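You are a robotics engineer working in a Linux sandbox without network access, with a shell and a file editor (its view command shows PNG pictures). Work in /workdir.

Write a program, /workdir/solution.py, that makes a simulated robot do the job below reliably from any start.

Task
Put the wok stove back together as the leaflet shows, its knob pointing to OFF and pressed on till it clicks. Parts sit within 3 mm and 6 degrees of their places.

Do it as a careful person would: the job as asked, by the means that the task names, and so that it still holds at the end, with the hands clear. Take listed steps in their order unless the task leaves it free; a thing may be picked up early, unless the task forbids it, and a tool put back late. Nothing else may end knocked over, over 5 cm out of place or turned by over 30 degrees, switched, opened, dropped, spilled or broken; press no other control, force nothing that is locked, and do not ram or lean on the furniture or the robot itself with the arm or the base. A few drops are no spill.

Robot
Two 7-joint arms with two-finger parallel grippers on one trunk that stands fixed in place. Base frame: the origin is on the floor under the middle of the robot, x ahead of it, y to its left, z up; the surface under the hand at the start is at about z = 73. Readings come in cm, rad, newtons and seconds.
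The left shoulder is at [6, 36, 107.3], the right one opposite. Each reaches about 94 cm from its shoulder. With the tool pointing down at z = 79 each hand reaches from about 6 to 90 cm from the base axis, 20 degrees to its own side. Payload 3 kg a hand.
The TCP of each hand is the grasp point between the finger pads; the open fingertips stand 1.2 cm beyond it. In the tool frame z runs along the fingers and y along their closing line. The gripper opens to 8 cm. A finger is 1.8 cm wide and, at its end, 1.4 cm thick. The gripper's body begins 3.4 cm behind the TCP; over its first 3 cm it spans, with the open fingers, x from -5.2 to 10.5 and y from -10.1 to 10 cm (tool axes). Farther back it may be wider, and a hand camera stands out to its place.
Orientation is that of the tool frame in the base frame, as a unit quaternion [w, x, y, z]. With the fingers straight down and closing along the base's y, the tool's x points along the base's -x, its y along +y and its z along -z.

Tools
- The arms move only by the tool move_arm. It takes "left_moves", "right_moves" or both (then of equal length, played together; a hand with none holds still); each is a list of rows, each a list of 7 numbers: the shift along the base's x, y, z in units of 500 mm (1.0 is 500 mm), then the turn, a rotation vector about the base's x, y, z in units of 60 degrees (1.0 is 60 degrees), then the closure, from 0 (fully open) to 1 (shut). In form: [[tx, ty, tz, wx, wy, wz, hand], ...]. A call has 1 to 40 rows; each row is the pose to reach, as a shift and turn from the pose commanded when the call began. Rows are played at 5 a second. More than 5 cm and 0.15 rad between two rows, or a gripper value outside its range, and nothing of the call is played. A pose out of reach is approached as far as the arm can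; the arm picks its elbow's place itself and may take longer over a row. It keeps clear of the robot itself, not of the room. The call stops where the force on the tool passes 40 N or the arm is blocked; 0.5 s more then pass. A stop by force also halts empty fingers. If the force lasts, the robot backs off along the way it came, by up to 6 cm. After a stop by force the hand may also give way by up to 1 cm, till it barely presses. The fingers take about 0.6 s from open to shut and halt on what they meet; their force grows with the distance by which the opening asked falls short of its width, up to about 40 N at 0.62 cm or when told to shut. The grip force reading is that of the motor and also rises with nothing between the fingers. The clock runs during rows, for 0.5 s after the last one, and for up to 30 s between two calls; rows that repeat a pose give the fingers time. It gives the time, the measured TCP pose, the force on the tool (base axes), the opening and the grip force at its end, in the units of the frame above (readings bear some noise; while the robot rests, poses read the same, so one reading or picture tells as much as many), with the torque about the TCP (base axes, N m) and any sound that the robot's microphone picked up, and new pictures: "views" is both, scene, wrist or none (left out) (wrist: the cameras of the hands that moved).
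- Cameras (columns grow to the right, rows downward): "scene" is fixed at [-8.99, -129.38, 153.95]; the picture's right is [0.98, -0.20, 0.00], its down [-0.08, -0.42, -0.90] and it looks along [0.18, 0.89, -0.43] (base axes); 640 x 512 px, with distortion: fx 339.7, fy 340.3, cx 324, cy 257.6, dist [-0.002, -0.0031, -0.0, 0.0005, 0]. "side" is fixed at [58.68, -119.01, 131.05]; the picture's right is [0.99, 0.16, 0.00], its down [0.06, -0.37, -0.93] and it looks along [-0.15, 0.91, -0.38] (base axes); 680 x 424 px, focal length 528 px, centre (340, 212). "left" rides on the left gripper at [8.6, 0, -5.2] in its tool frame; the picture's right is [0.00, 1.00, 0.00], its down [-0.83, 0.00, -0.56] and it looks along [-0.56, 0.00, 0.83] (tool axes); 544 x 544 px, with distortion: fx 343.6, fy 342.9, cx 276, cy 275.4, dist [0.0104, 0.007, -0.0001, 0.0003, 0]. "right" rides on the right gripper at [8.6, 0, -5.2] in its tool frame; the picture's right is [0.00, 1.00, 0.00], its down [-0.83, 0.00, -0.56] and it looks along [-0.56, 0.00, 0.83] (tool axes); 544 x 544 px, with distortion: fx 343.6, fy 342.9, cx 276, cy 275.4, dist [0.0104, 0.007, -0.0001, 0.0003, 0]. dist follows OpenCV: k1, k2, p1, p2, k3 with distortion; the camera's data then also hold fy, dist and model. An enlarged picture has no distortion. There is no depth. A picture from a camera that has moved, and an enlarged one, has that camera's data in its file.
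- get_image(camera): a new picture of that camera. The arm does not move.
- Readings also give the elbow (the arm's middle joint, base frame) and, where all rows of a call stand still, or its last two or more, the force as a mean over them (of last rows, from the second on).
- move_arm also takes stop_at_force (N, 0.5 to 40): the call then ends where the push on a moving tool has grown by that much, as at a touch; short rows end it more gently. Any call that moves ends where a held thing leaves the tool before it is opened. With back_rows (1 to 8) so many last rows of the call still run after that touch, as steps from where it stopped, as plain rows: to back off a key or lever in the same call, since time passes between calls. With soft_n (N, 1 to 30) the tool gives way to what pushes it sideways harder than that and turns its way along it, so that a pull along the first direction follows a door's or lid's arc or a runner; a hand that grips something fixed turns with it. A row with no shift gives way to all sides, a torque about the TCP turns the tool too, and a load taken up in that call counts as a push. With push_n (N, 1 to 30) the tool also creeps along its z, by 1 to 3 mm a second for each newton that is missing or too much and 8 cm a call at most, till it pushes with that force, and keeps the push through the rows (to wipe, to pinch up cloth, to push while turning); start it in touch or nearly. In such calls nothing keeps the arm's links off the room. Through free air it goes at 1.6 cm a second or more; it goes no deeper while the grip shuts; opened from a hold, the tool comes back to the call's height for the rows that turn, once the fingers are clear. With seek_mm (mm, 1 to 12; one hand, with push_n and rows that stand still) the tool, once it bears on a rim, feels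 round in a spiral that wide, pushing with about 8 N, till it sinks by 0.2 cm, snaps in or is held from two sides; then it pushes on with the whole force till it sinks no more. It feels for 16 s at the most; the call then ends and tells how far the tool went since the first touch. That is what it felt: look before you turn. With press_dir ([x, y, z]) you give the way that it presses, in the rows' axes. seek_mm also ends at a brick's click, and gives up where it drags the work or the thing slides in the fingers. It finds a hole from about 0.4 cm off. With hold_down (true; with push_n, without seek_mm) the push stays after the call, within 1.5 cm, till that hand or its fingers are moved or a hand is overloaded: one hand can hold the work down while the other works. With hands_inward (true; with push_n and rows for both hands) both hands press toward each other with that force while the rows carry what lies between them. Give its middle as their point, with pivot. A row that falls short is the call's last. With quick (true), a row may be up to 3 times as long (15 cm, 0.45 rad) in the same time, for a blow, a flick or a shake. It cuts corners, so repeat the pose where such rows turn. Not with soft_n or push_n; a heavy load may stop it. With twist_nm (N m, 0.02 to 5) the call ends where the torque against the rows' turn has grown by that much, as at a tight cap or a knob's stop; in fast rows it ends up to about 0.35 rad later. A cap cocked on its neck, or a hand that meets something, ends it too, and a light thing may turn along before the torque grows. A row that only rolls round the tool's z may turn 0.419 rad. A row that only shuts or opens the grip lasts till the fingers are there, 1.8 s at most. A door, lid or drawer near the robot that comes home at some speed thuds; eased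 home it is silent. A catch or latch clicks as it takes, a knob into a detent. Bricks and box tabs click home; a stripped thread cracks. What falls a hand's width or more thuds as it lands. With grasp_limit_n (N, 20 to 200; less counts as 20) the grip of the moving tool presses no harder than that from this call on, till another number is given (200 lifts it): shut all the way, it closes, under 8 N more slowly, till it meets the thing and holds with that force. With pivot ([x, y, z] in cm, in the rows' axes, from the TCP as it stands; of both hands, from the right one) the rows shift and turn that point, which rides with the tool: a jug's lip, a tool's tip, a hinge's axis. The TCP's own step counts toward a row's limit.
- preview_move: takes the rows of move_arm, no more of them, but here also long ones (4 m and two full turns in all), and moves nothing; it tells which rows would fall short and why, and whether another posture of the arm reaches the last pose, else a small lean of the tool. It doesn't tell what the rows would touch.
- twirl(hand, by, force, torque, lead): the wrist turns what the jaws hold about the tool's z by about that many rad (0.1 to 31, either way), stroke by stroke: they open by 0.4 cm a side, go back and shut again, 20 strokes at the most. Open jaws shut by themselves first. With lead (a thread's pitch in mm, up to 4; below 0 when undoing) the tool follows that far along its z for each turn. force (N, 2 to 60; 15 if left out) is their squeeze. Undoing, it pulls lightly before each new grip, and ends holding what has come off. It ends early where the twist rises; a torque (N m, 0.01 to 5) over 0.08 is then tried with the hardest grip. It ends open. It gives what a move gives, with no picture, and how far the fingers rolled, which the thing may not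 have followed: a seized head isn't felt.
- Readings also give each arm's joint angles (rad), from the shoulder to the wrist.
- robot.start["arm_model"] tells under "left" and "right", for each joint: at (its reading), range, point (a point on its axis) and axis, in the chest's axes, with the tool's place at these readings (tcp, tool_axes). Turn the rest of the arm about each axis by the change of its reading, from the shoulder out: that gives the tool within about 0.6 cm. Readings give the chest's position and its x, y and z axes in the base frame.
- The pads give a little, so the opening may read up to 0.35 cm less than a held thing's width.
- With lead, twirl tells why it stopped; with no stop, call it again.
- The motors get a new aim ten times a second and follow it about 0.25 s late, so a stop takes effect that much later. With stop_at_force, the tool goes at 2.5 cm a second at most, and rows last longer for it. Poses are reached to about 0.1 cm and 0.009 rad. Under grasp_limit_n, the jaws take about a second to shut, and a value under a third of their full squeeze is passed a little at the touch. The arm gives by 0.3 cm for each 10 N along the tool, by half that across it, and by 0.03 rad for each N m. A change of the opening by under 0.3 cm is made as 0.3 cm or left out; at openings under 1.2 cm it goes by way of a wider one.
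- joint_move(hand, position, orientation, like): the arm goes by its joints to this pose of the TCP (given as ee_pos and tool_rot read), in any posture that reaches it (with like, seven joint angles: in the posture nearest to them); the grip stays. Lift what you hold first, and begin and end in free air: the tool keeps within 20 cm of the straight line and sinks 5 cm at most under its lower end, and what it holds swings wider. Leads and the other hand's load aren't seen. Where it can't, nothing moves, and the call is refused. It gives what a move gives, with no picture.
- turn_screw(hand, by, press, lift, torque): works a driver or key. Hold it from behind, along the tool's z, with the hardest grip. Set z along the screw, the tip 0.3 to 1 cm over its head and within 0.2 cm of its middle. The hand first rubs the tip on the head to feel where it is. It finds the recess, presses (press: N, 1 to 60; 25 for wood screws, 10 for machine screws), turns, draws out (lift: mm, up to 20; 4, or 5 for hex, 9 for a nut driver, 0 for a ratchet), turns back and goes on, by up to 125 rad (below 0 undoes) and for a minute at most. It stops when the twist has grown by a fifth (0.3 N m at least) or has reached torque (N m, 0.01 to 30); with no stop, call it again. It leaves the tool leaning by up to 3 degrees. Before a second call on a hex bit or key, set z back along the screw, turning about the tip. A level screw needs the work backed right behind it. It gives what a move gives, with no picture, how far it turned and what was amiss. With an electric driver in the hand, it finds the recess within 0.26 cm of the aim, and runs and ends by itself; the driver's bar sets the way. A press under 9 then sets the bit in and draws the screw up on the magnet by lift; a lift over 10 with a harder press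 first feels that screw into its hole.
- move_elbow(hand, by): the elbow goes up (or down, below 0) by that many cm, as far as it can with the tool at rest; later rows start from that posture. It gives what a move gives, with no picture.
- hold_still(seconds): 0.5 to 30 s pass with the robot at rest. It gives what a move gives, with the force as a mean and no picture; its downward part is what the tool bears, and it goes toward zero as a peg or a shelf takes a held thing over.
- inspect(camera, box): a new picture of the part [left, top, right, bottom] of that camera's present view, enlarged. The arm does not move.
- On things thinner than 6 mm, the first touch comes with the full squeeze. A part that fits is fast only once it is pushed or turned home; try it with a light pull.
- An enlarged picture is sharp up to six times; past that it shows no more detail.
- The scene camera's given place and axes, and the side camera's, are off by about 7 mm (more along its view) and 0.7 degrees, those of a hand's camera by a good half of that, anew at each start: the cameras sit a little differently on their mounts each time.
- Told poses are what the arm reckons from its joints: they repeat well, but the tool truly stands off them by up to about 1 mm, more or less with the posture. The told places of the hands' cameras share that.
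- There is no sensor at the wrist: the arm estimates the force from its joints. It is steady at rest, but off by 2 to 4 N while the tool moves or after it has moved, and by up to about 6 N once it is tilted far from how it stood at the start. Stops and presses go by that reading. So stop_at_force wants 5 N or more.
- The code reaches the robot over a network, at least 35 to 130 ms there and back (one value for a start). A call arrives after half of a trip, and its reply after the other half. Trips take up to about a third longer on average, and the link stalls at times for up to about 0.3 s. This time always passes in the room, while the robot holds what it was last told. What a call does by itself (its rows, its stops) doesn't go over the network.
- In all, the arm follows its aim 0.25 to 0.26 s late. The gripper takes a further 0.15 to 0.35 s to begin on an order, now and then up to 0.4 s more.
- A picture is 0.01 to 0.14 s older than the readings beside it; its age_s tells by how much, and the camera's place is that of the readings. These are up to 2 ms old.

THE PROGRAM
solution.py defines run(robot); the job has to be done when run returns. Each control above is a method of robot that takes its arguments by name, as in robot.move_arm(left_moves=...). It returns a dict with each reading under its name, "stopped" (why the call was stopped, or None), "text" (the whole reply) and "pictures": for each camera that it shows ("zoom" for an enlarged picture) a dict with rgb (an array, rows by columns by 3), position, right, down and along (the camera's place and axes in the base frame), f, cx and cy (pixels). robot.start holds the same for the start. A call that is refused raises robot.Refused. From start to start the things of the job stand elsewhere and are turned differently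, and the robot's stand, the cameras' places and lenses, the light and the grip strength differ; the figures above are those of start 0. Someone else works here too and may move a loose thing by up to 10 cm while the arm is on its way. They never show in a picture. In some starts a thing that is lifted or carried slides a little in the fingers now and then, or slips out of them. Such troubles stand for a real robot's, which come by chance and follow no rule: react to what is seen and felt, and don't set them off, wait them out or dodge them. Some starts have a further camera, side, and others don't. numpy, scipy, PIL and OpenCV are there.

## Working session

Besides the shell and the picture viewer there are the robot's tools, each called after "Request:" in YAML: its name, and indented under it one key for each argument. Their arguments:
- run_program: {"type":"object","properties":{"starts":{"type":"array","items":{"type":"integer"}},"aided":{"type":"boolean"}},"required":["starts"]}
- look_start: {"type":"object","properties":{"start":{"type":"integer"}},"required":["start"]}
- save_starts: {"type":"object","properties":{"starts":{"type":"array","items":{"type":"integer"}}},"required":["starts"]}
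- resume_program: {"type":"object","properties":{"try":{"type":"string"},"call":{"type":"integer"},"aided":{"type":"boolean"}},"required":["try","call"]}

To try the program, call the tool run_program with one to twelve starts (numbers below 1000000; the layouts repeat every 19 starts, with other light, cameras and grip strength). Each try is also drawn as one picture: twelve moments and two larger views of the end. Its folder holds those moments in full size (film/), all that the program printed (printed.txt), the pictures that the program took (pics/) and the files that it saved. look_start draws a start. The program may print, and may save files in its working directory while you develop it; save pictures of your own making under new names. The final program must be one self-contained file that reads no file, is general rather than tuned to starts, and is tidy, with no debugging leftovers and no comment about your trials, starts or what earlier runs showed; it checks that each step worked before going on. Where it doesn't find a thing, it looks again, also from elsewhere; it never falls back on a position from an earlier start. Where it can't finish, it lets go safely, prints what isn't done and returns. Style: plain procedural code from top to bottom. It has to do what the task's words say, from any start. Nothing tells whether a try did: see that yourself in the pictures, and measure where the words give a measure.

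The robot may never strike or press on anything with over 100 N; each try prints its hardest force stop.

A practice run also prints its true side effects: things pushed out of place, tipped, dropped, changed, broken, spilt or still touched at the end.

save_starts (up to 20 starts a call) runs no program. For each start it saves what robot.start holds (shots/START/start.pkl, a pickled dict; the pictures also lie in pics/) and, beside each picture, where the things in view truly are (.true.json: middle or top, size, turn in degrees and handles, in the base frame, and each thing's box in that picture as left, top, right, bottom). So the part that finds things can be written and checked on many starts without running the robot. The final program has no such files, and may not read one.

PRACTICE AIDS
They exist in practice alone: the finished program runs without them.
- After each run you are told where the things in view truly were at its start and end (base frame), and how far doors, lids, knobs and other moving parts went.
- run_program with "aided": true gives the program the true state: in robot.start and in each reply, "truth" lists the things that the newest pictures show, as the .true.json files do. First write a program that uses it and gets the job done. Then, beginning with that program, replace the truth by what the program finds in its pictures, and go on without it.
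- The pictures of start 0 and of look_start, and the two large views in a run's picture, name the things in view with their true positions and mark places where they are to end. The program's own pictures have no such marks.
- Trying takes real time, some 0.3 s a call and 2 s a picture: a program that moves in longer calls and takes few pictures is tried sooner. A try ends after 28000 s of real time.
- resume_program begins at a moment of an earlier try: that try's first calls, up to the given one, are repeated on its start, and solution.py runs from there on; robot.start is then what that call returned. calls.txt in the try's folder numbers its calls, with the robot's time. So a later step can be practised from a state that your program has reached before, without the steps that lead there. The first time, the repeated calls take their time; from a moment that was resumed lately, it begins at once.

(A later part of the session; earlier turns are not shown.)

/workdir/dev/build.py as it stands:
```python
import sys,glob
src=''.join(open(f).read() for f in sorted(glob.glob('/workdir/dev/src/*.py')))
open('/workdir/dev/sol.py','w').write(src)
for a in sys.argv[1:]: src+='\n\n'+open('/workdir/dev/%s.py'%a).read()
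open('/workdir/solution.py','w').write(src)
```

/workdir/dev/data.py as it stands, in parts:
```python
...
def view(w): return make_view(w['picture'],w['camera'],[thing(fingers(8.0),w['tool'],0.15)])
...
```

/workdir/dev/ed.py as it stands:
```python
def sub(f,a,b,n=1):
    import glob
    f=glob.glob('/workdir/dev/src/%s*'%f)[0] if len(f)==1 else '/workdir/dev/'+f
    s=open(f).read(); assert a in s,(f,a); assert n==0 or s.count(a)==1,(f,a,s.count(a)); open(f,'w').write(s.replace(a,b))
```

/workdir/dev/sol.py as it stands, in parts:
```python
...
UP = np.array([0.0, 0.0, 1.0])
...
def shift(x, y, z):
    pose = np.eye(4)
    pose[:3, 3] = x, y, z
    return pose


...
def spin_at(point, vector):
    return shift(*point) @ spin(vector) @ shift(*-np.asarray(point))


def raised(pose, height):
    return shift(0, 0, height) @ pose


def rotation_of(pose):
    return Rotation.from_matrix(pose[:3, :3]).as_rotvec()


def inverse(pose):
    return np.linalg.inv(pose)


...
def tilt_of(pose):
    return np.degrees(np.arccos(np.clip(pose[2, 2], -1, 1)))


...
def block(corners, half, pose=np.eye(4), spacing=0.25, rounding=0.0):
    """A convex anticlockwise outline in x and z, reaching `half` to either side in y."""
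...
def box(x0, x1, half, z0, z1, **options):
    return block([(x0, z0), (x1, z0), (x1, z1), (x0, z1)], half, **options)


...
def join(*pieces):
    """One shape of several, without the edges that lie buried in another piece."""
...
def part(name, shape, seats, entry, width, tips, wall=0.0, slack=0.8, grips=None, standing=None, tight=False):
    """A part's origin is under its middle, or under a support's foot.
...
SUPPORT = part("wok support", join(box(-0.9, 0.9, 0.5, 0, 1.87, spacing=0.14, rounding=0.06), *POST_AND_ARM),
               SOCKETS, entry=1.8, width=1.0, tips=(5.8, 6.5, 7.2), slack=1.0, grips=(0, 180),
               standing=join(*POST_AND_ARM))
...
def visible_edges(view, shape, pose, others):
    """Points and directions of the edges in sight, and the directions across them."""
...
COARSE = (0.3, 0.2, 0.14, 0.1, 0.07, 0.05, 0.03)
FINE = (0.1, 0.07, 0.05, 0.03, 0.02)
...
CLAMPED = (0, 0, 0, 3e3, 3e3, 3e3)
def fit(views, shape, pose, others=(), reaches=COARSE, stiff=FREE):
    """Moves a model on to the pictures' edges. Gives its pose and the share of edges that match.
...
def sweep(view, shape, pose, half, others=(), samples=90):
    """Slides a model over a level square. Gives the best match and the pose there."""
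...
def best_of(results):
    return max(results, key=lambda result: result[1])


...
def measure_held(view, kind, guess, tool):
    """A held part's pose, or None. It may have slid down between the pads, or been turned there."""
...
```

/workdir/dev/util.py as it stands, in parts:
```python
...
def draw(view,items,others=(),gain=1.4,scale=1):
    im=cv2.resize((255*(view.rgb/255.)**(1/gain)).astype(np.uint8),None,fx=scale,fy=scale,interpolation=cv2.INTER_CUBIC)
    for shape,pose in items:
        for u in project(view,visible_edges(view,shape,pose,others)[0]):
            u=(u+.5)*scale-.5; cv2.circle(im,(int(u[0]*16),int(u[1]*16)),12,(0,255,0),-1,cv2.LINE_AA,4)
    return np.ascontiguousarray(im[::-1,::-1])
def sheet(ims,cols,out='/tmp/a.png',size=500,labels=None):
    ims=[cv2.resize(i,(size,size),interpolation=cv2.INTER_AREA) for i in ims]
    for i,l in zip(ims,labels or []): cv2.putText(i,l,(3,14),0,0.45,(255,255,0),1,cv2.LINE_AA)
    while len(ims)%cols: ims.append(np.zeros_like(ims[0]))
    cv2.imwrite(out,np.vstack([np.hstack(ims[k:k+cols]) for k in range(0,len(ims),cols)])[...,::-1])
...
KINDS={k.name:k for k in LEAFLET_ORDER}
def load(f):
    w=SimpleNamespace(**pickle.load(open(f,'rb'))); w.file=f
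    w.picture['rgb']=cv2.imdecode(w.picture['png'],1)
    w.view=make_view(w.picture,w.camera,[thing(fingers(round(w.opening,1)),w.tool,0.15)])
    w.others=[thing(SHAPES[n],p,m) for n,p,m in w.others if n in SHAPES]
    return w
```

View /tmp/a.png

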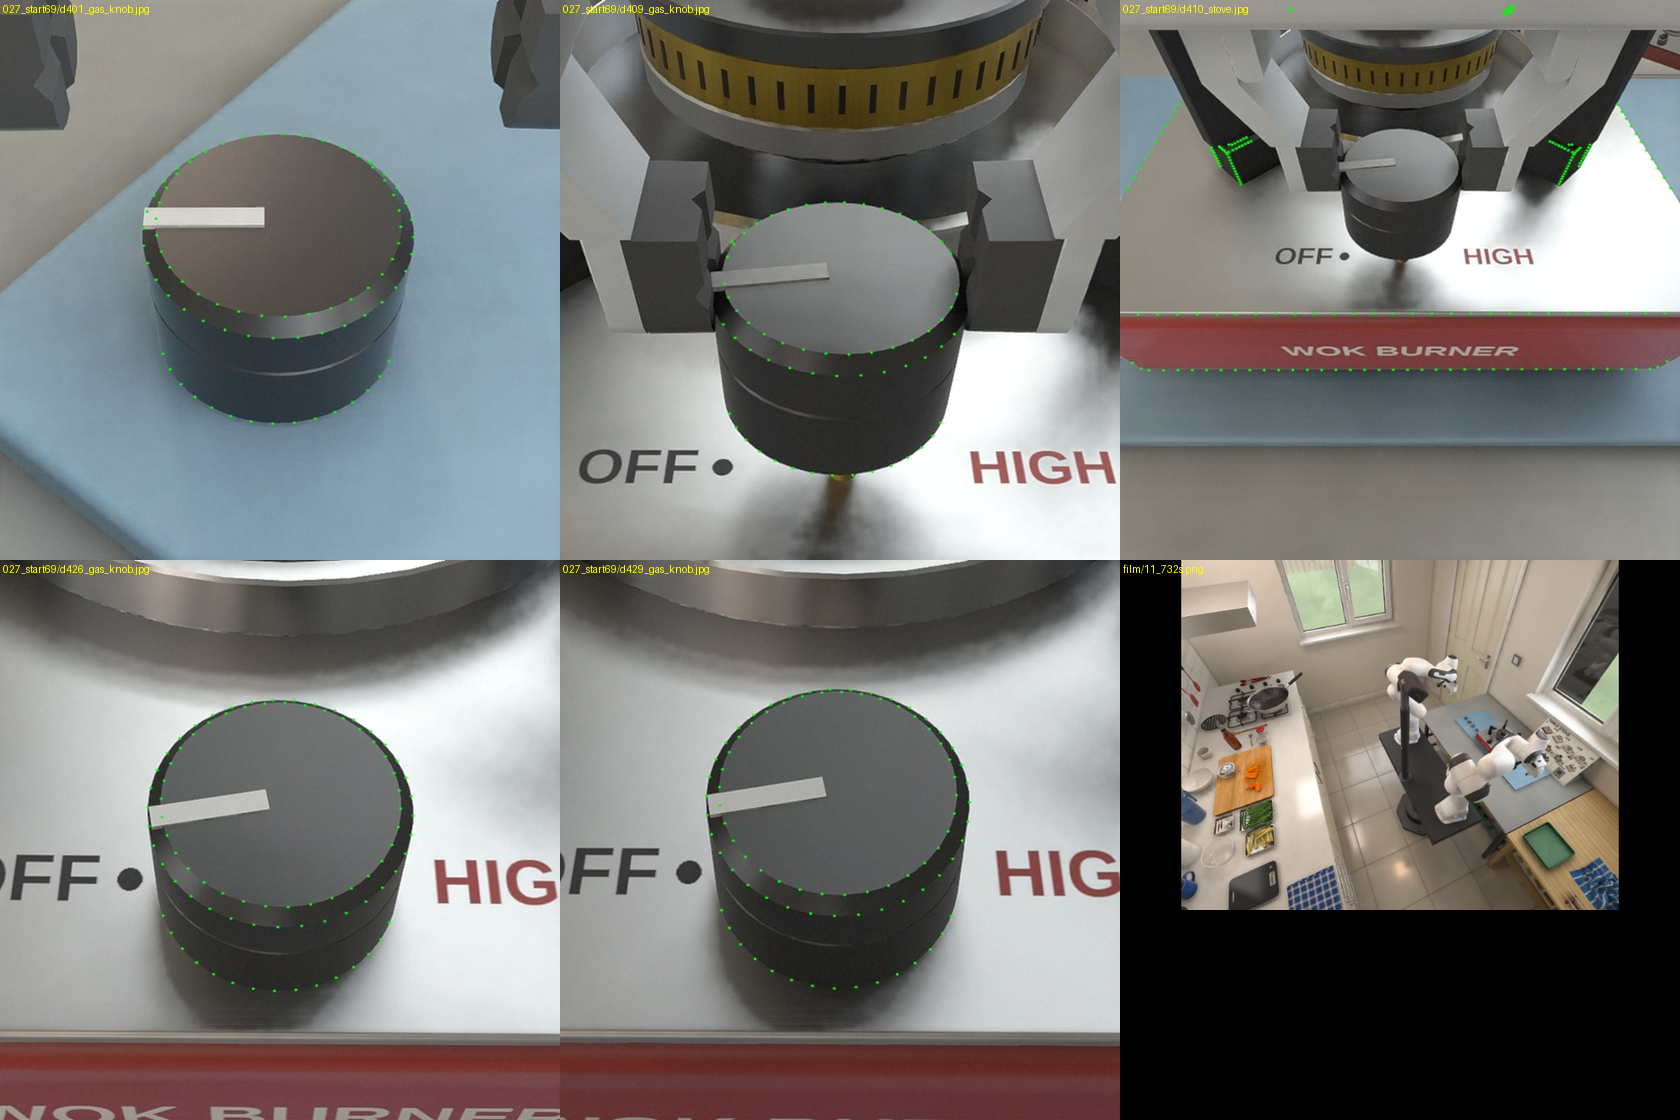

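```bash
cd /workdir/dev
cat t14.py; ls ../runs/02[37]*/v*knob.pkl | wc -l;  ls ../runs/0*/v*support.pkl | wc -l; python3 - <<'E'
from util import *
w=load('/workdir/runs/027_start63/v341_wok_support.pkl')
im=(255*(w.view.rgb/255.)**(1/2.2)).astype(np.uint8)[::-1,::-1]
g=draw(w.view,[(SUPPORT.shape,w.guess)],gain=2.2,scale=2)
print(im.shape)
cv2.imwrite('/tmp/a.png',np.hstack([cv2.resize(im,None,fx=2,fy=2,interpolation=cv2.INTER_CUBIC),g])[:,:,::-1])
E
```

```text
from util import *
import collections, multiprocessing as mp
fs=[f for f in sorted(glob.glob('/workdir/runs/0[12][63]_*/v*.pkl')) if 'stove' not in f and pickle.load(open(f,'rb'))['held'] and not ('23_start55/v3' in f and 'v302' not in f)]
def go(a):
    k,f=a; w=load(f); kind=KINDS[w.name]; rng=np.random.default_rng(k); out=[]
    for mode in range(2):
        g=w.guess
        if mode>=1: g=raised(g,rng.uniform(0.3,.9))
        t=time.time(); P=measure_held(w.view,kind,g,w.tool)
        G=inverse(w.tool)@w.guess; P=inverse(w.tool)@P
        out+=[*(P-G)[:3,3],*(np.cross(G[:3,2],P[:3,2])*57.3)[:2],time.time()-t]
    return w.name,f,out
R=collections.defaultdict(list)
for n,f,o in mp.Pool(2).map(go,list(enumerate(fs))):
    R[n].append(o); o=np.array(o)
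    if 'pan' not in n and (np.linalg.norm(o[:3])>0.3 or np.linalg.norm(o[:3]-o[6:9])>0.1): print(f[14:],o)
for n,v in R.items(): a=np.array(v); print(n,len(v),np.median(v,0)[:6],1.48*np.median(abs(a-np.median(a,0)),0)[:6])
133
906
(544, 544, 3)
```

View /tmp/a.png

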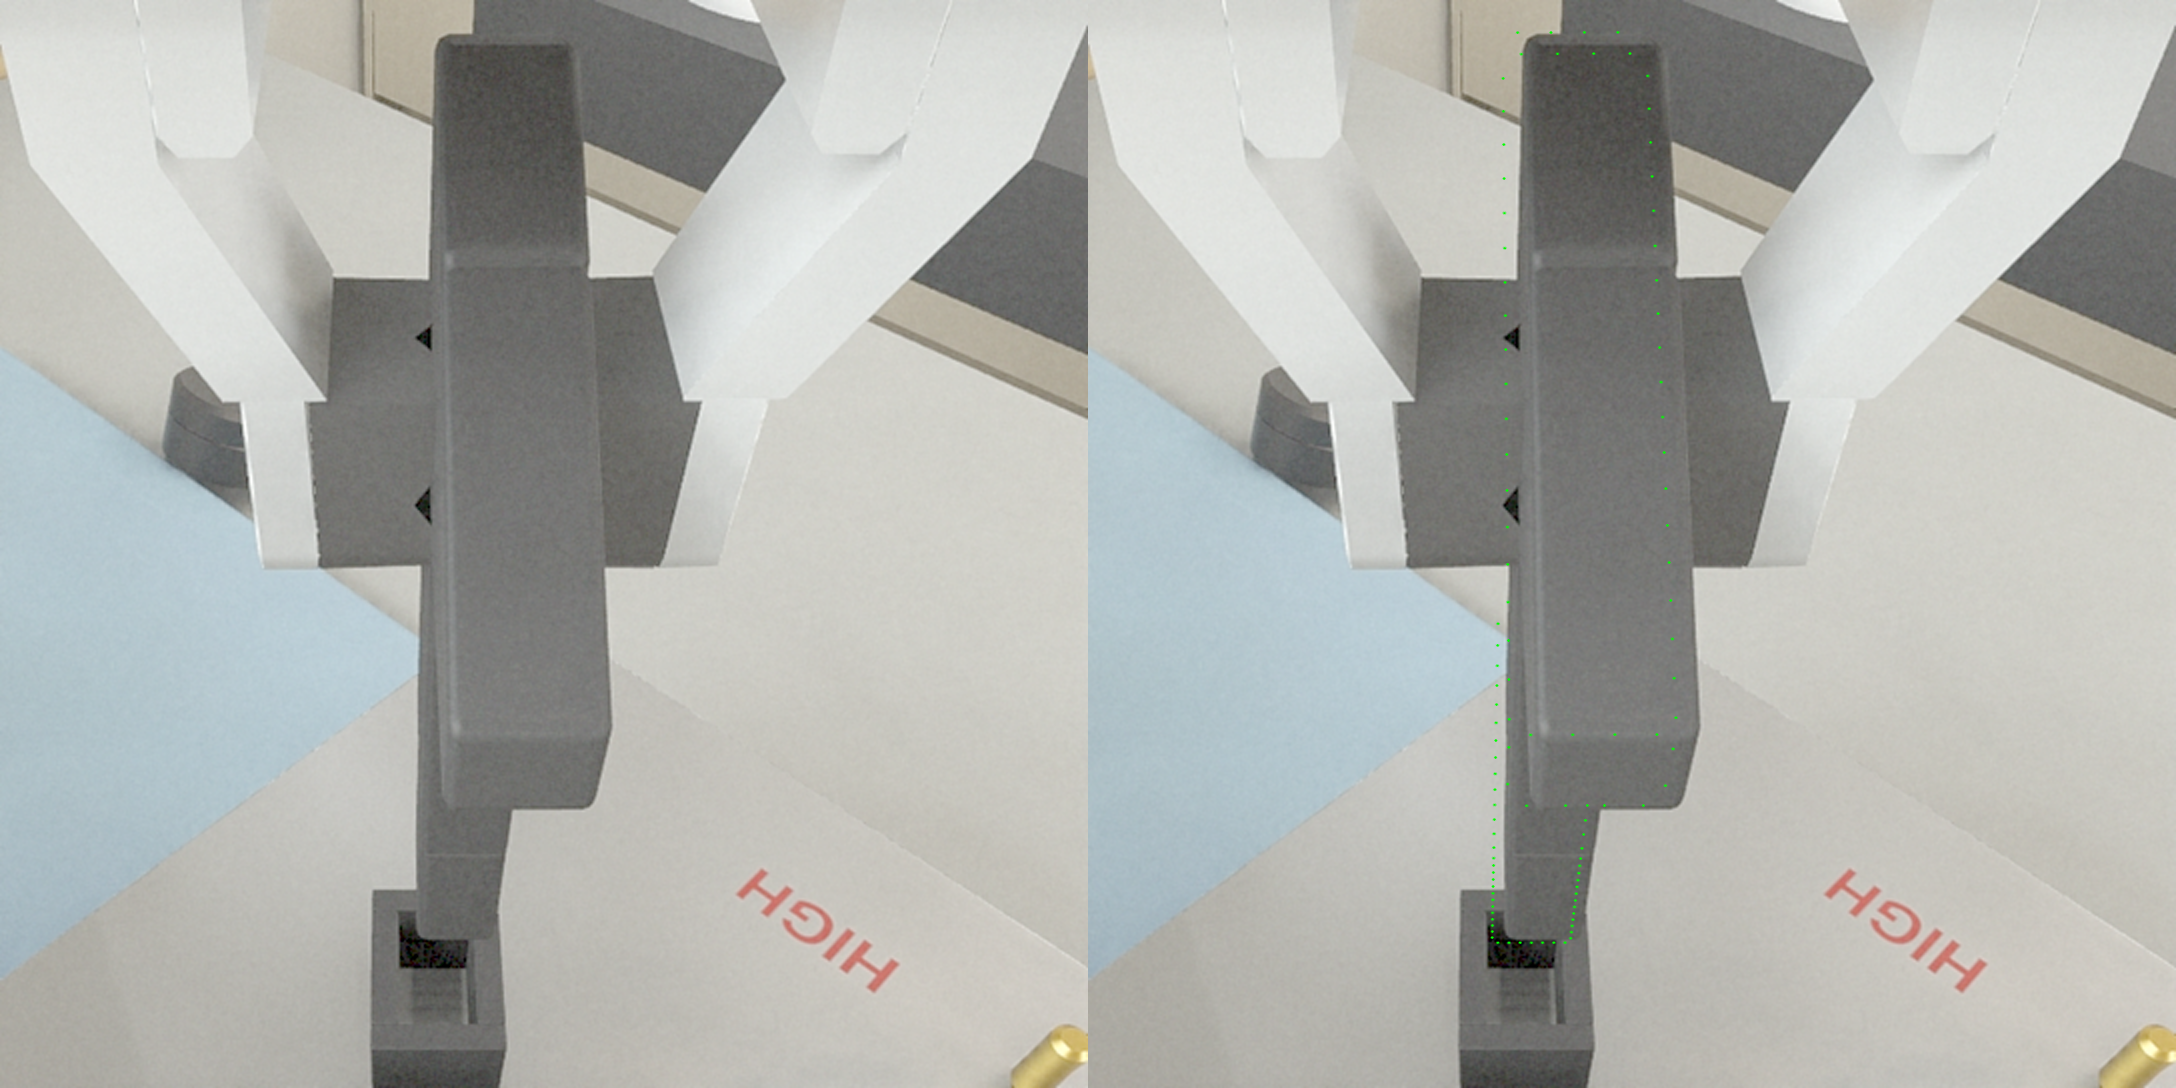

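```bash
cd /workdir/dev && cat > t21.py <<'E'
from util import *
import collections, multiprocessing as mp
fs=[]
for d in sorted(glob.glob('/workdir/runs/02[37]_*'))+sorted(glob.glob('/workdir/runs/016_*')):
    prior=None
    for f in sorted(glob.glob(d+'/v*support.pkl')):
        w=pickle.load(open(f,'rb'))
        if not w['held']: prior=None; continue
        if prior is None: prior=inverse(w['tool'])@w['guess']
        if '23_start55' in f: continue
        fs.append((f,prior))
def go(a):
    f,G=a; w=load(f); out=[]
    for s in (0,.7):
        g=raised(w.tool@G,s)
        P=measure_held(w.view,SUPPORT,g,w.tool)
        if P is None: out+=[9]*7; continue
        D=inverse(w.tool@G)@P
        out+=[*D[:3,3],*np.degrees(rotation_of(D)),fit([w.view],SUPPORT.shape,P,(),FINE[3:])[1]]
    return f,np.array(out)
R=mp.Pool(2).map(go,fs)
A=np.array([o for f,o in R]); med=np.median(A,0)
for f,o in R:
    e=abs(o-med)
    if max(e[0],e[7])>0.15 or max(e[2],e[9])>0.15: print(f[14:31],o)
print(len(A),'med',med); print('mad',1.48*np.median(abs(A-med),0)); print('p90',np.percentile(abs(A-med),90,0))
E
time OMP_NUM_THREADS=1 python3 t21.py | tail -32
```

```text
027_start65/v331_ [ 0.29 -0.03 -0.04 -0.08 -0.44 -0.19  0.89  0.29 -0.03 -0.04 -0.08 -0.44 -0.19  0.89]
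027_start65/v335_ [ 0.31 -0.03 -0.03 -0.07 -0.38 -0.17  0.88  0.31 -0.03 -0.03 -0.07 -0.38 -0.17  0.88]
027_start65/v365_ [ 0.16  0.06 -0.03 -0.14  0.05 -0.03  0.81  0.16  0.06 -0.03 -0.14  0.05 -0.03  0.82]
027_start66/v278_ [-0.18  0.14 -0.01  0.16  0.13  0.02  0.84 -0.18  0.14 -0.01  0.16  0.13  0.02  0.84]
027_start66/v337_ [-0.18 -0.03 -0.06  0.14 -0.12 -0.01  0.81 -0.18 -0.03 -0.06  0.14 -0.12 -0.01  0.81]
027_start66/v341_ [-0.17 -0.02 -0.09  0.13 -0.3  -0.18  0.76 -0.17 -0.02 -0.09  0.13 -0.29 -0.18  0.76]
027_start66/v367_ [-0.17 -0.17 -0.09 -0.36 -0.8  -0.71  0.87 -0.17 -0.17 -0.09 -0.36 -0.8  -0.71  0.87]
027_start66/v371_ [-0.14 -0.23 -0.05 -0.4  -0.29  1.27  0.8  -0.14 -0.23 -0.05 -0.4  -0.29  1.24  0.8 ]
027_start67/v273_ [ 0.16  0.01 -0.    0.42 -0.6   0.24  0.9   0.16  0.01 -0.    0.42 -0.58  0.24  0.9 ]
027_start67/v277_ [-0.29 -0.04 -0.6   0.06  0.05 -0.14  0.71 -0.29 -0.04 -0.6   0.05  0.06 -0.13  0.71]
027_start67/v361_ [-0.31  0.1  -0.06  0.02  0.43 -1.37  0.78 -0.31  0.1  -0.06  0.02  0.43 -1.37  0.78]
027_start67/v365_ [-0.29  0.09 -0.1  -0.05  0.47 -0.5   0.77 -0.29  0.09 -0.1  -0.05  0.46 -0.5   0.77]
027_start68/v277_ [ 0.18 -0.01  0.03  0.34 -0.48 -0.    0.92  0.18 -0.01  0.03  0.34 -0.48 -0.    0.92]
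027_start68/v306_ [-0.09 -0.08 -0.01  0.32 -0.25  0.11  0.87 -0.17 -0.08  0.04  0.32  3.57 -0.08  0.77]
027_start68/v310_ [-0.21 -0.07  0.    0.46  0.67  0.2   0.85  0.47 -0.15  0.27 -0.13 -4.05  0.19  0.71]
027_start68/v357_ [-0.52  0.17 -0.06  0.73 -0.08  0.2   0.71 -0.52  0.17 -0.06  0.73 -0.07  0.2   0.71]
027_start68/v443_ [-0.22  0.12  0.08 -0.23 -0.26 -0.12  0.85 -0.22  0.12  0.08 -0.23 -0.26 -0.12  0.85]
027_start68/v447_ [-0.23  0.09 -0.   -0.24  0.15  0.7   0.82 -0.23  0.09 -0.   -0.24  0.15  0.7   0.82]
027_start69/v338_ [-0.17 -0.09  0.05  0.3  -0.34  0.04  0.8  -0.17 -0.09  0.05  0.3  -0.33  0.04  0.8 ]
016_start39/v315_ [-0.16  0.02  0.03 -0.3  -0.4   0.08  0.74 -0.16  0.02  0.03 -0.3  -0.4   0.08  0.74]
016_start39/v341_ [-0.27 -0.08 -0.02 -0.01  0.06  0.43  0.84 -0.22 -0.08  0.05 -0.03 -0.64  0.34  0.84]
016_start40/v277_ [ 0.19 -0.1   0.04 -0.07 -0.82 -0.38  0.88  0.19 -0.1   0.04 -0.07 -0.82 -0.38  0.88]
016_start40/v324_ [ 0.31  0.05  0.02  0.45  0.02 -0.48  0.83  0.31  0.05  0.02  0.45  0.02 -0.48  0.83]
016_start40/v350_ [-0.01  0.14  0.04  0.14  0.98  0.16  0.79  0.27  0.09  1.17  0.07 -2.06  1.48  0.75]
016_start41/v308_ [-0.24 -0.01  0.03  0.32  0.56 -0.09  0.84 -0.24 -0.01  0.03  0.32  0.57 -0.08  0.84]
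016_start44/v342_ [-0.23  0.06 -0.01  0.03 -0.68  0.08  0.77 -0.23  0.06 -0.01  0.03 -0.68  0.08  0.77]
016_start44/v368_ [-0.2  -0.12  0.01  0.11 -0.24 -0.24  0.77 -0.2  -0.12  0.01  0.11 -0.24 -0.24  0.77]
016_start45/v314_ [ 0.29  0.01  0.23  0.26 -1.08  0.07  0.88  0.29  0.02  0.23  0.27 -1.08  0.08  0.88]
016_start45/v367_ [ 0.18 -0.06 -0.02  0.15 -0.31  0.04  0.81  0.18 -0.06 -0.02  0.15 -0.27  0.05  0.81]
159 med [ 0.   -0.02  0.01  0.06 -0.34 -0.    0.81  0.02 -0.02  0.01  0.06 -0.38 -0.01  0.81]
mad [0.19 0.12 0.05 0.18 0.35 0.3  0.06 0.2  0.12 0.05 0.18 0.35 0.31 0.06]
p90 [0.29 0.17 0.1  0.37 0.8  0.6  0.1  0.29 0.17 0.1  0.36 0.93 0.67 0.11]
real	0m31.375s
user	0m55.765s
sys	0m0.918s
```

```bash
cd /workdir/dev && cat > t21.py <<'E'
from util import *
import collections, multiprocessing as mp
fs=[]
for d in sorted(glob.glob('/workdir/runs/02[37]_*'))+sorted(glob.glob('/workdir/runs/016_*')):
    prior=None
    for f in sorted(glob.glob(d+'/v*support.pkl')):
        w=pickle.load(open(f,'rb'))
        if not w['held']: prior=None; continue
        if prior is None: prior=inverse(w['tool'])@w['guess']; key=f
        if '23_start55' in f: continue
        fs.append((f,prior,key))
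def go(a):
    f,G,key=a; w=load(f); out=[]
    for s in (0,.7):
        g=raised(w.tool@G,s)
        P=measure_held(w.view,SUPPORT,g,w.tool)
        if P is None: out+=[[9]*7]; continue
        D=inverse(w.tool@G)@P
        out+=[[*D[:3,3],*np.degrees(rotation_of(D)),fit([w.view],SUPPORT.shape,P,(),FINE[3:])[1]]]
    return f,key,np.array(out)
R=mp.Pool(2).map(go,fs)
K=collections.defaultdict(list)
for f,key,o in R: K[key]+=list(o)
E=[]
for key,v in K.items():
    v=np.array(v); e=v.max(0)-v.min(0); E.append(e)
    if e[0]>0.15 or e[2]>0.15: print(key[14:31],'x',v[:,0],'z',v[:,2],'s',v[:,6])
E=np.array(E); print(len(E),'range med',np.median(E,0),'p90',np.percentile(E,90,0)); A=np.array([o[0] for f,k,o in R]); print('med',np.median(A,0),'p5 score',np.percentile(A[:,6],[0,5,20]))
E
OMP_NUM_THREADS=1 python3 t21.py | tail -32
PYTHONPATH=. python3 - <<'E'
from ed import sub
sub('a','''def block(corners, half, pose=np.eye(4), spacing=0.25, rounding=0.0):''','''def block(corners, half, pose=np.eye(4), spacing=0.25, rounding=0.0, least=2):''')
sub('a','count = max(2, int(','count = max(least, int(')
sub('a','''POST_AND_ARM = (block([(-0.9, 1.87), (1.6, 1.87), (1.6, 9.0), (0.65, 9.2), (-0.9, 8.6)], 0.5, rounding=0.06),
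                block([(-4.0, 6.7), (-0.9, 6.3), (-0.9, 8.6), (-4.0, 7.4)], 0.5, rounding=0.06))
SUPPORT = part("wok support", join(box(-0.9, 0.9, 0.5, 0, 1.87, spacing=0.14, rounding=0.06), *POST_AND_ARM),''','''CAST = dict(half=0.5, rounding=0.06, least=12)
POST_AND_ARM = (block([(-0.9, 1.87), (1.6, 1.87), (1.6, 9.0), (0.65, 9.2), (-0.9, 8.6)], **CAST),
                block([(-4.0, 6.7), (-0.9, 6.3), (-0.9, 8.6), (-4.0, 7.4)], **CAST))
SUPPORT = part("wok support", join(box(-0.9, 0.9, z0=0, z1=1.87, **CAST), *POST_AND_ARM),''')
E
python3 build.py debug; OMP_NUM_THREADS=1 python3 t21.py | tail -32
```

```text
023_start50/v379_ x [-0.14 -0.18 -0.06  0.04] z [ 0.07  0.02 -1.7  -0.87] s [0.78 0.84 0.71 0.69]
027_start58/v287_ x [0.14 0.14 0.08 0.08] z [-0.28 -0.28 -0.03 -0.03] s [0.82 0.82 0.84 0.84]
027_start63/v303_ x [-0.11  0.06 -0.07  0.11] z [0.28 0.05 0.06 0.04] s [0.73 0.74 0.73 0.74]
027_start63/v341_ x [ 0.01  0.01 -0.6  -0.6  -0.09 -0.09 -0.61  1.22 -0.   -0.   -0.1  -0.1   0.05 -0.   -0.7  -0.7  -0.32 -0.31 -0.69 -0.69] z [0.07 0.07 0.15 0.15 0.36 0.36 0.17 0.45 0.08 0.08 0.28 0.28 0.   0.09 0.22 0.22 0.14 0.14 0.16 0.16] s [0.71 0.71 0.63 0.63 0.71 0.71 0.59 0.64 0.67 0.67 0.66 0.66 0.76 0.7  0.71 0.71 0.7  0.7  0.68 0.68]
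027_start64/v273_ x [0.33 0.17 0.17 0.17] z [-0.25 -0.07 -0.06 -0.06] s [0.82 0.83 0.83 0.83]
027_start64/v299_ x [0.14 0.45 0.21 0.21] z [ 0.02 -0.01 -0.08 -0.07] s [0.73 0.79 0.73 0.73]
027_start65/v301_ x [ 0.15  0.15 -0.06 -0.06] z [-0.03 -0.03 -0.03 -0.03] s [0.86 0.86 0.84 0.84]
027_start66/v278_ x [-0.18 -0.18 -0.   -0.  ] z [-0.01 -0.01 -0.04 -0.04] s [0.84 0.84 0.84 0.84]
027_start67/v273_ x [ 0.16  0.16 -0.29 -0.29] z [-0.  -0.  -0.6 -0.6] s [0.9  0.9  0.71 0.71]
027_start68/v306_ x [-0.09 -0.17 -0.21  0.47] z [-0.01  0.04  0.    0.27] s [0.87 0.77 0.85 0.71]
027_start68/v353_ x [-0.01 -0.01 -0.52 -0.52] z [ 0.1   0.1  -0.06 -0.06] s [0.85 0.85 0.71 0.71]
016_start40/v350_ x [-0.01  0.27] z [0.04 1.17] s [0.79 0.75]
104 range med [0.   0.   0.   0.   0.01 0.01 0.  ] p90 [0.14 0.05 0.09 0.16 0.9  0.6  0.08]
med [ 0.   -0.02  0.01  0.06 -0.34 -0.    0.81] p5 score [0.59 0.7  0.74]
023_start48/v269_ x [-0.1   0.21] z [0.05 0.03] s [0.67 0.74]
023_start50/v349_ x [0.16 0.16 0.16 0.16] z [-0.02 -0.02 -1.46 -1.46] s [0.86 0.86 0.61 0.61]
023_start50/v379_ x [-0.53 -0.18 -0.45 -0.12] z [-0.49  0.02 -1.62 -0.01] s [0.63 0.83 0.69 0.81]
027_start63/v341_ x [-0.18  0.   -0.64 -0.64  0.05 -0.12 -0.65 -0.65 -0.33 -0.33 -0.1  -0.1  -0.32 -0.32 -0.7   0.17 -0.31 -0.31  0.4   0.4 ] z [0.38 0.08 0.16 0.16 0.13 0.41 0.18 0.18 0.13 0.13 0.1  0.1  0.14 0.14 0.22 0.43 0.13 0.13 1.37 1.37] s [0.71 0.63 0.65 0.65 0.62 0.69 0.67 0.67 0.68 0.68 0.63 0.62 0.65 0.65 0.67 0.64 0.68 0.68 0.66 0.65]
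027_start65/v301_ x [ 0.16  0.16 -0.04 -0.04] z [-0.05 -0.05 -0.06 -0.06] s [0.84 0.84 0.83 0.83]
104 range med [0.   0.   0.   0.   0.01 0.01 0.  ] p90 [0.05 0.04 0.04 0.15 0.34 0.26 0.05]
med [ 0.02 -0.02  0.01  0.05 -0.36  0.03  0.79] p5 score [0.61 0.67 0.73]
```

```bash
cd /workdir/dev && cat > t22.py <<'E'
from util import *
ims=[];L=[]
for f in sys.argv[1:]:
    w=load(glob.glob('/workdir/runs/%s*.pkl'%f)[0]); kind=KINDS[w.name]
    P=measure_held(w.view,kind,w.guess,w.tool)
    if P is None: P=w.guess
    ims.append(draw(w.view,[(kind.shape,P)],gain=2)); L.append('%s %s %.2f'%(f,(inverse(w.guess)@P)[:3,3],fit([w.view],kind.shape,P,(),FINE[3:])[1]))
sheet(ims,3,size=640,labels=L)
E
ls ../runs/023_start50/v3*supp*; OMP_NUM_THREADS=1 python3 t22.py 023_start50/v349 023_start50/v35[2-4]_w 023_start50/v379 023_start50/v38[2-4]_w 027_start63/v341 027_start63/v345
```

```text
../runs/023_start50/v306_wok_support.pkl
../runs/023_start50/v309_wok_support.pkl
../runs/023_start50/v312_wok_support.pkl
../runs/023_start50/v319_wok_support.pkl
../runs/023_start50/v323_wok_support.pkl
../runs/023_start50/v335_wok_support.pkl
../runs/023_start50/v338_wok_support.pkl
../runs/023_start50/v341_wok_support.pkl
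../runs/023_start50/v349_wok_support.pkl
../runs/023_start50/v353_wok_support.pkl
../runs/023_start50/v365_wok_support.pkl
../runs/023_start50/v368_wok_support.pkl
../runs/023_start50/v371_wok_support.pkl
../runs/023_start50/v379_wok_support.pkl
../runs/023_start50/v383_wok_support.pkl
../runs/023_start50/v395_wok_support.pkl
```

View /tmp/a.png

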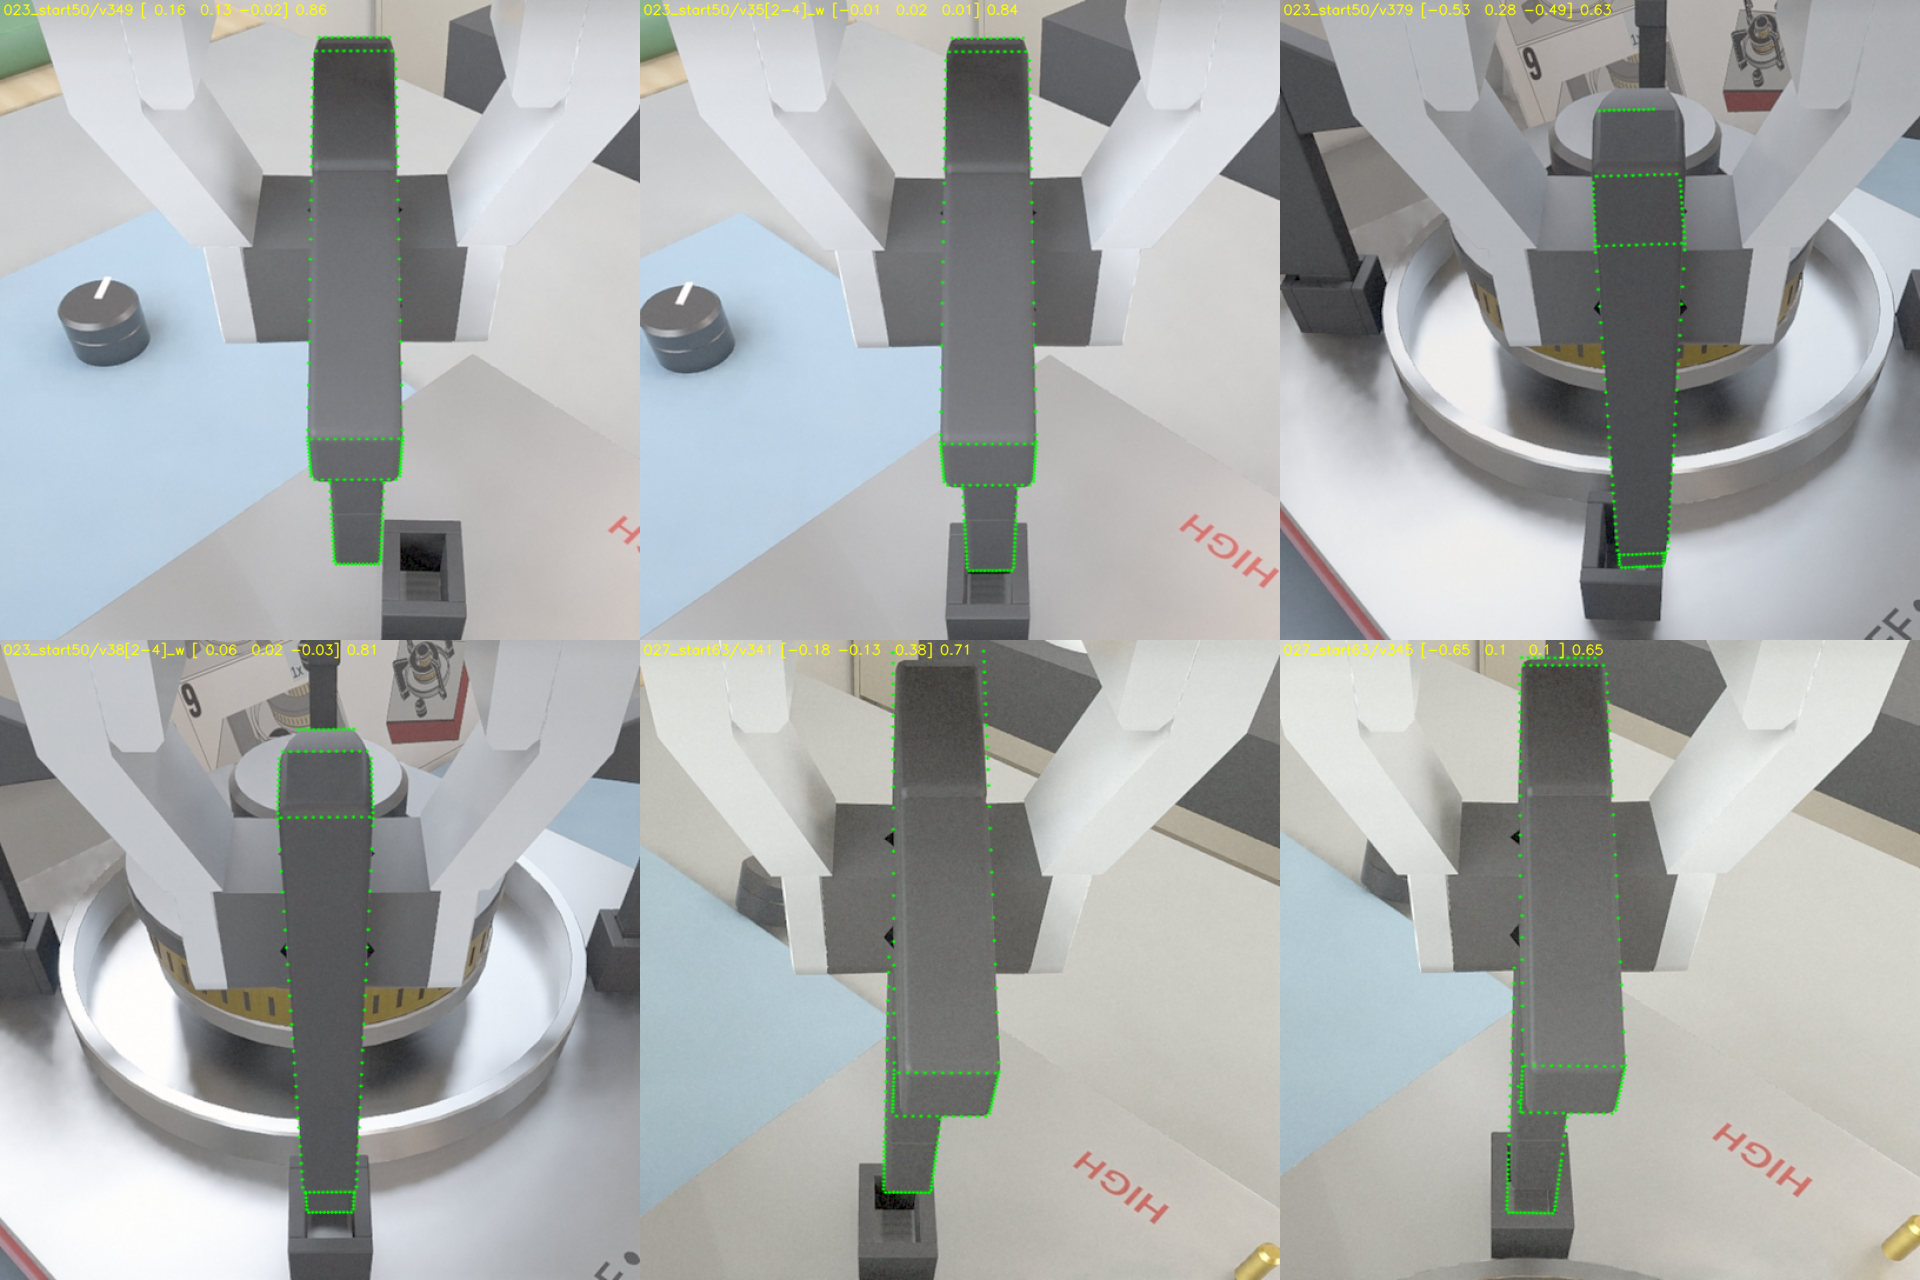

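```bash
cd /workdir/dev && cat > t23.py <<'E'
from util import *
import collections, multiprocessing as mp
def mh(view, kind, guess, tool):
    shape=kind.shape
    def rated(result):
        pose,score=result
        moved=inverse(guess)@pose
        seen=min(len(visible_edges(view,shape,pose,())[0])/n0,1)
        return pose, score*seen**0.5-0.01*tilt_of(moved)**2/(1+tilt_of(moved))/ (1+tilt_of(moved)/6) -0.04*min(np.linalg.norm(moved[:3,3]),0.8)
    n0=len(visible_edges(view,shape,guess,())[0])
    sw=[]
    for degrees in (0,-4,4,-9,9):
        turned = spin_at(tool[:3, 3], np.radians(degrees) * tool[:3, 1]) @ guess
        sw+=[rated(sweep(view,shape,raised(turned,-slid),0.45,samples=200)[::-1]) for slid in np.arange(-0.25,2,0.25)]
    sw.sort(key=lambda r:-r[1])
    fits=[rated(fit([view],shape,guess,stiff=CLAMPED))]+[rated(fit([view],shape,p,(),FINE,CLAMPED)) for p,_ in sw[:8]]
    best=best_of(fits)
    best=best_of([best,rated(fit([view],shape,best[0],(),FINE))])
    return best[0] if best[1]>0.45 else None
if sys.argv[1]=='new': measure_held=mh
name=sys.argv[2]
fs=[]
for d in sorted(glob.glob('/workdir/runs/02[37]_*'))+sorted(glob.glob('/workdir/runs/016_*')):
    prior=None
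    for f in sorted(glob.glob(d+'/v*%s.pkl'%name)):
        w=pickle.load(open(f,'rb'))
        if not w['held']: prior=None; continue
        if prior is None: prior=inverse(w['tool'])@w['guess']; key=f
        if '23_start55/v3' in f: continue
        fs.append((f,prior,key))
def go(a):
    f,G,key=a; w=load(f); out=[]; kind=KINDS[w.name]
    for s in (0,.7):
        g=raised(w.tool@G,s)
        P=measure_held(w.view,kind,g,w.tool)
        if P is None: out+=[[9]*7]; continue
        D=inverse(w.tool@G)@P
        out+=[[*D[:3,3],*np.degrees(rotation_of(D)),fit([w.view],kind.shape,P,(),FINE[3:])[1]]]
    return f,key,np.array(out)
R=mp.Pool(2).map(go,fs)
K=collections.defaultdict(list)
for f,key,o in R: K[key]+=list(o)
E=[]
for key,v in K.items():
    v=np.array(v); e=v.max(0)-v.min(0); E.append(e)
    if e[:3].max()>0.15: print(key[14:31],'x',v[:,0],'z',v[:,2],'s',v[:,6])
E=np.array(E); print(len(E),'range med',np.median(E,0),'p90',np.percentile(E,90,0)); A=np.array([o[0] for f,k,o in R]); print('med',np.median(A,0),'p5 score',np.percentile(A[:,6],[0,5,20]))
E
time OMP_NUM_THREADS=1 python3 t23.py new support | cut -c1-330
```

```text
023_start50/v379_ x [-0.18 -0.18  0.51  0.51] z [ 0.02  0.02 -0.11 -0.11] s [0.83 0.83 0.75 0.75]
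023_start53/v289_ x [-0.12  0.24] z [0.01 0.17] s [0.73 0.62]
027_start59/v301_ x [-0.02 -0.02 -0.02  0.5 ] z [ 0.01  0.01 -0.01  0.12] s [0.76 0.76 0.72 0.71]
027_start63/v303_ x [0.06 0.06 0.1  0.1 ] z [ 0.05  0.05 -0.12  0.04] s [0.73 0.73 0.73 0.71]
027_start63/v341_ x [ 0.07  0.07  0.11  0.03  0.11  0.11  0.11  0.11  0.11  0.11  0.1  -0.14  0.1   0.1   0.1  -0.7   0.07  0.07  0.09 -0.04] z [-0.1  -0.1  -0.06  0.08 -0.06 -0.06 -0.09 -0.04 -0.1  -0.1  -0.05  0.18 -0.08 -0.08 -0.03  0.22 -0.01 -0.01 -0.11  0.07] s [0.71 0.71 0.67 0.6  0.71 0.71 0.67 0.63 0.71 0.71 0.63 0.6  0
027_start66/v278_ x [-0.18 -0.18 -0.   -0.  ] z [-0.01 -0.01 -0.04 -0.04] s [0.78 0.78 0.81 0.81]
027_start67/v273_ x [0.04 0.24 0.15 0.15] z [-0.11 -0.09 -0.02 -0.02] s [0.8  0.82 0.84 0.84]
027_start68/v306_ x [-0.08 -0.08 -0.2   0.45] z [-0.04 -0.04 -0.02  0.28] s [0.87 0.87 0.83 0.7 ]
027_start69/v365_ x [0.   0.   0.01 0.61] z [ 0.08  0.08  0.06 -0.03] s [0.77 0.77 0.77 0.74]
016_start41/v308_ x [0.52 0.35] z [-0.05 -0.01] s [0.69 0.71]
016_start45/v271_ x [0.1  0.25] z [ 0.06 -0.1 ] s [0.79 0.73]
106 range med [0.   0.   0.   0.   0.02 0.01 0.01] p90 [0.13 0.04 0.09 0.19 0.89 0.27 0.06]
med [ 0.04 -0.02 -0.01  0.05 -0.29  0.02  0.78] p5 score [0.63 0.69 0.73]
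real	0m25.391s
user	0m47.301s
sys	0m0.846s
```

```bash
cd /workdir/dev && python3 - <<'E'
s=open('t23.py').read()
a=s.index('def mh'); b=s.index("if sys.argv[1]=='new'")
s=s[:a]+'''def mh(view, kind, guess, tool):
    shape = kind.shape
    expected = len(visible_edges(view, shape, guess, ())[0])

    def tried(first, *options):
        pose, score = fit([view], shape, first, (), *options)
        in_sight = min(len(visible_edges(view, shape, pose, ())[0]) / expected, 1)
        return pose, score * in_sight - 0.008 * tilt_of(inverse(guess) @ pose)

    best = guess, 0.0
    for degrees in (0, -5, 5, -10, 10):
        turned = spin_at(tool[:3, 3], np.radians(degrees) * tool[:3, 1]) @ guess
        fits = [tried(shift(*side * tool[:3, 1] - slid * UP) @ turned, COARSE, CLAMPED)
                for slid in np.arange(-0.3, 2, 0.3) for side in (-0.12, 0.12)]
        fits = sorted(fits, key=lambda result: -result[1])[:4]
        best = best_of([best] + [tried(pose, FINE) for pose, _ in fits])
        if best[1] > 0.68:
            break
    return best[0] if best[1] > 0.45 else None
'''+s[b:]
open('t23.py','w').write(s)
E
time OMP_NUM_THREADS=1 python3 t23.py new support | cut -c1-330; for n in cap ring pan base crown knob; do echo == $n; OMP_NUM_THREADS=1 python3 t23.py new $n | cut -c1-200; OMP_NUM_THREADS=1 python3 t23.py old $n | tail -2| cut -c1-200; done
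```

```text
027_start58/v316_ x [-0.02  0.33 -0.03  0.02] z [0.05 0.05 0.02 0.05] s [0.73 0.74 0.72 0.69]
027_start63/v303_ x [ 0.06 -0.28  0.11  0.11] z [0.05 0.09 0.04 0.04] s [0.73 0.7  0.73 0.73]
027_start63/v341_ x [ 0.    0.    0.03  0.23 -0.05  0.05  0.03  0.03 -0.   -0.01 -0.73 -0.73 -0.01 -0.03 -0.7  -0.7  -0.02 -0.02 -0.69 -0.69] z [0.08 0.08 0.08 0.45 0.31 0.13 0.09 0.09 0.08 0.09 0.18 0.18 0.1  0.38 0.22 0.22 0.1  0.1  0.16 0.16] s [0.63 0.63 0.6  0.63 0.66 0.62 0.58 0.58 0.66 0.63 0.63 0.63 0.66 0.7  0.67 0.67 0
027_start65/v301_ x [ 0.17  0.17 -0.04 -0.04] z [-0.07 -0.07 -0.06 -0.06] s [0.84 0.84 0.83 0.83]
027_start66/v278_ x [-0.18 -0.18 -0.   -0.  ] z [-0.01 -0.01 -0.04 -0.04] s [0.78 0.78 0.81 0.81]
106 range med [0.   0.   0.   0.   0.01 0.01 0.  ] p90 [0.06 0.04 0.04 0.14 0.46 0.2  0.05]
med [ 0.01 -0.02  0.02  0.05 -0.3   0.05  0.78] p5 score [0.58 0.66 0.73]
== cap
58 range med [0. 0. 0. 0. 0. 0. 0.] p90 [0.03 0.03 0.04 0.06 0.06 0.04 0.02]
med [ 0.02 -0.01  0.   -0.04 -0.05 -0.    0.79] p5 score [0.7  0.73 0.76]
58 range med [0.   0.   0.   0.   0.   0.02 0.  ] p90 [0.03 0.02 0.03 0.06 0.08 0.27 0.02]
med [ 0.03 -0.01 -0.   -0.03 -0.07  0.06  0.79] p5 score [0.71 0.73 0.77]
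== ring
30 range med [0. 0. 0. 0. 0. 0. 0.] p90 [0.02 0.02 0.03 0.06 0.07 0.04 0.03]
med [ 0.04 -0.   -0.02  0.1  -0.27 -0.04  0.75] p5 score [0.66 0.7  0.72]
30 range med [0. 0. 0. 0. 0. 0. 0.] p90 [0.01 0.02 0.03 0.05 0.06 0.16 0.04]
med [ 0.05  0.   -0.02  0.11 -0.28 -0.04  0.75] p5 score [0.68 0.71 0.72]
== pan
30 range med [0.01 0.01 0.01 0.08 0.06 0.07 0.01] p90 [0.05 0.04 0.05 0.43 0.39 3.19 0.06]
med [-0.04  0.   -0.02  0.14  0.11 -0.03  0.67] p5 score [0.55 0.63 0.65]
30 range med [0.   0.01 0.01 0.05 0.04 0.15 0.01] p90 [0.04 0.03 0.05 0.29 0.28 0.8  0.05]
med [-0.03  0.   -0.01  0.2   0.01 -0.12  0.68] p5 score [0.56 0.64 0.65]
== base
30 range med [0. 0. 0. 0. 0. 0. 0.] p90 [0.02 0.02 0.02 0.11 0.05 0.02 0.01]
med [ 0.01 -0.    0.02  0.07 -0.05 -0.    0.8 ] p5 score [0.63 0.7  0.77]
30 range med [0. 0. 0. 0. 0. 0. 0.] p90 [0.02 0.02 0.02 0.12 0.07 0.25 0.01]
med [ 0.01  0.    0.02  0.1  -0.04 -0.01  0.81] p5 score [0.64 0.7  0.77]
== crown
29 range med [0. 0. 0. 0. 0. 0. 0.] p90 [0.02 0.04 0.02 0.06 0.07 0.   0.01]
med [ 0.01 -0.    0.   -0.03 -0.04  0.    0.91] p5 score [0.84 0.86 0.89]
29 range med [0. 0. 0. 0. 0. 0. 0.] p90 [0.03 0.04 0.02 0.06 0.06 0.12 0.01]
med [ 0.01 -0.    0.   -0.02 -0.05 -0.01  0.91] p5 score [0.84 0.86 0.89]
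== knob
25 range med [0. 0. 0. 0. 0. 0. 0.] p90 [0.02 0.04 0.03 0.09 0.1  0.01 0.02]
med [ 0.   -0.03  0.01 -0.05 -0.04 -0.    0.8 ] p5 score [0.72 0.73 0.78]
25 range med [0.   0.   0.   0.   0.   0.03 0.  ] p90 [0.02 0.04 0.03 0.09 0.11 0.27 0.02]
med [ 0.   -0.03  0.   -0.04 -0.04  0.12  0.8 ] p5 score [0.72 0.73 0.77]
real	0m54.770s
user	1m41.889s
sys	0m0.930s
```

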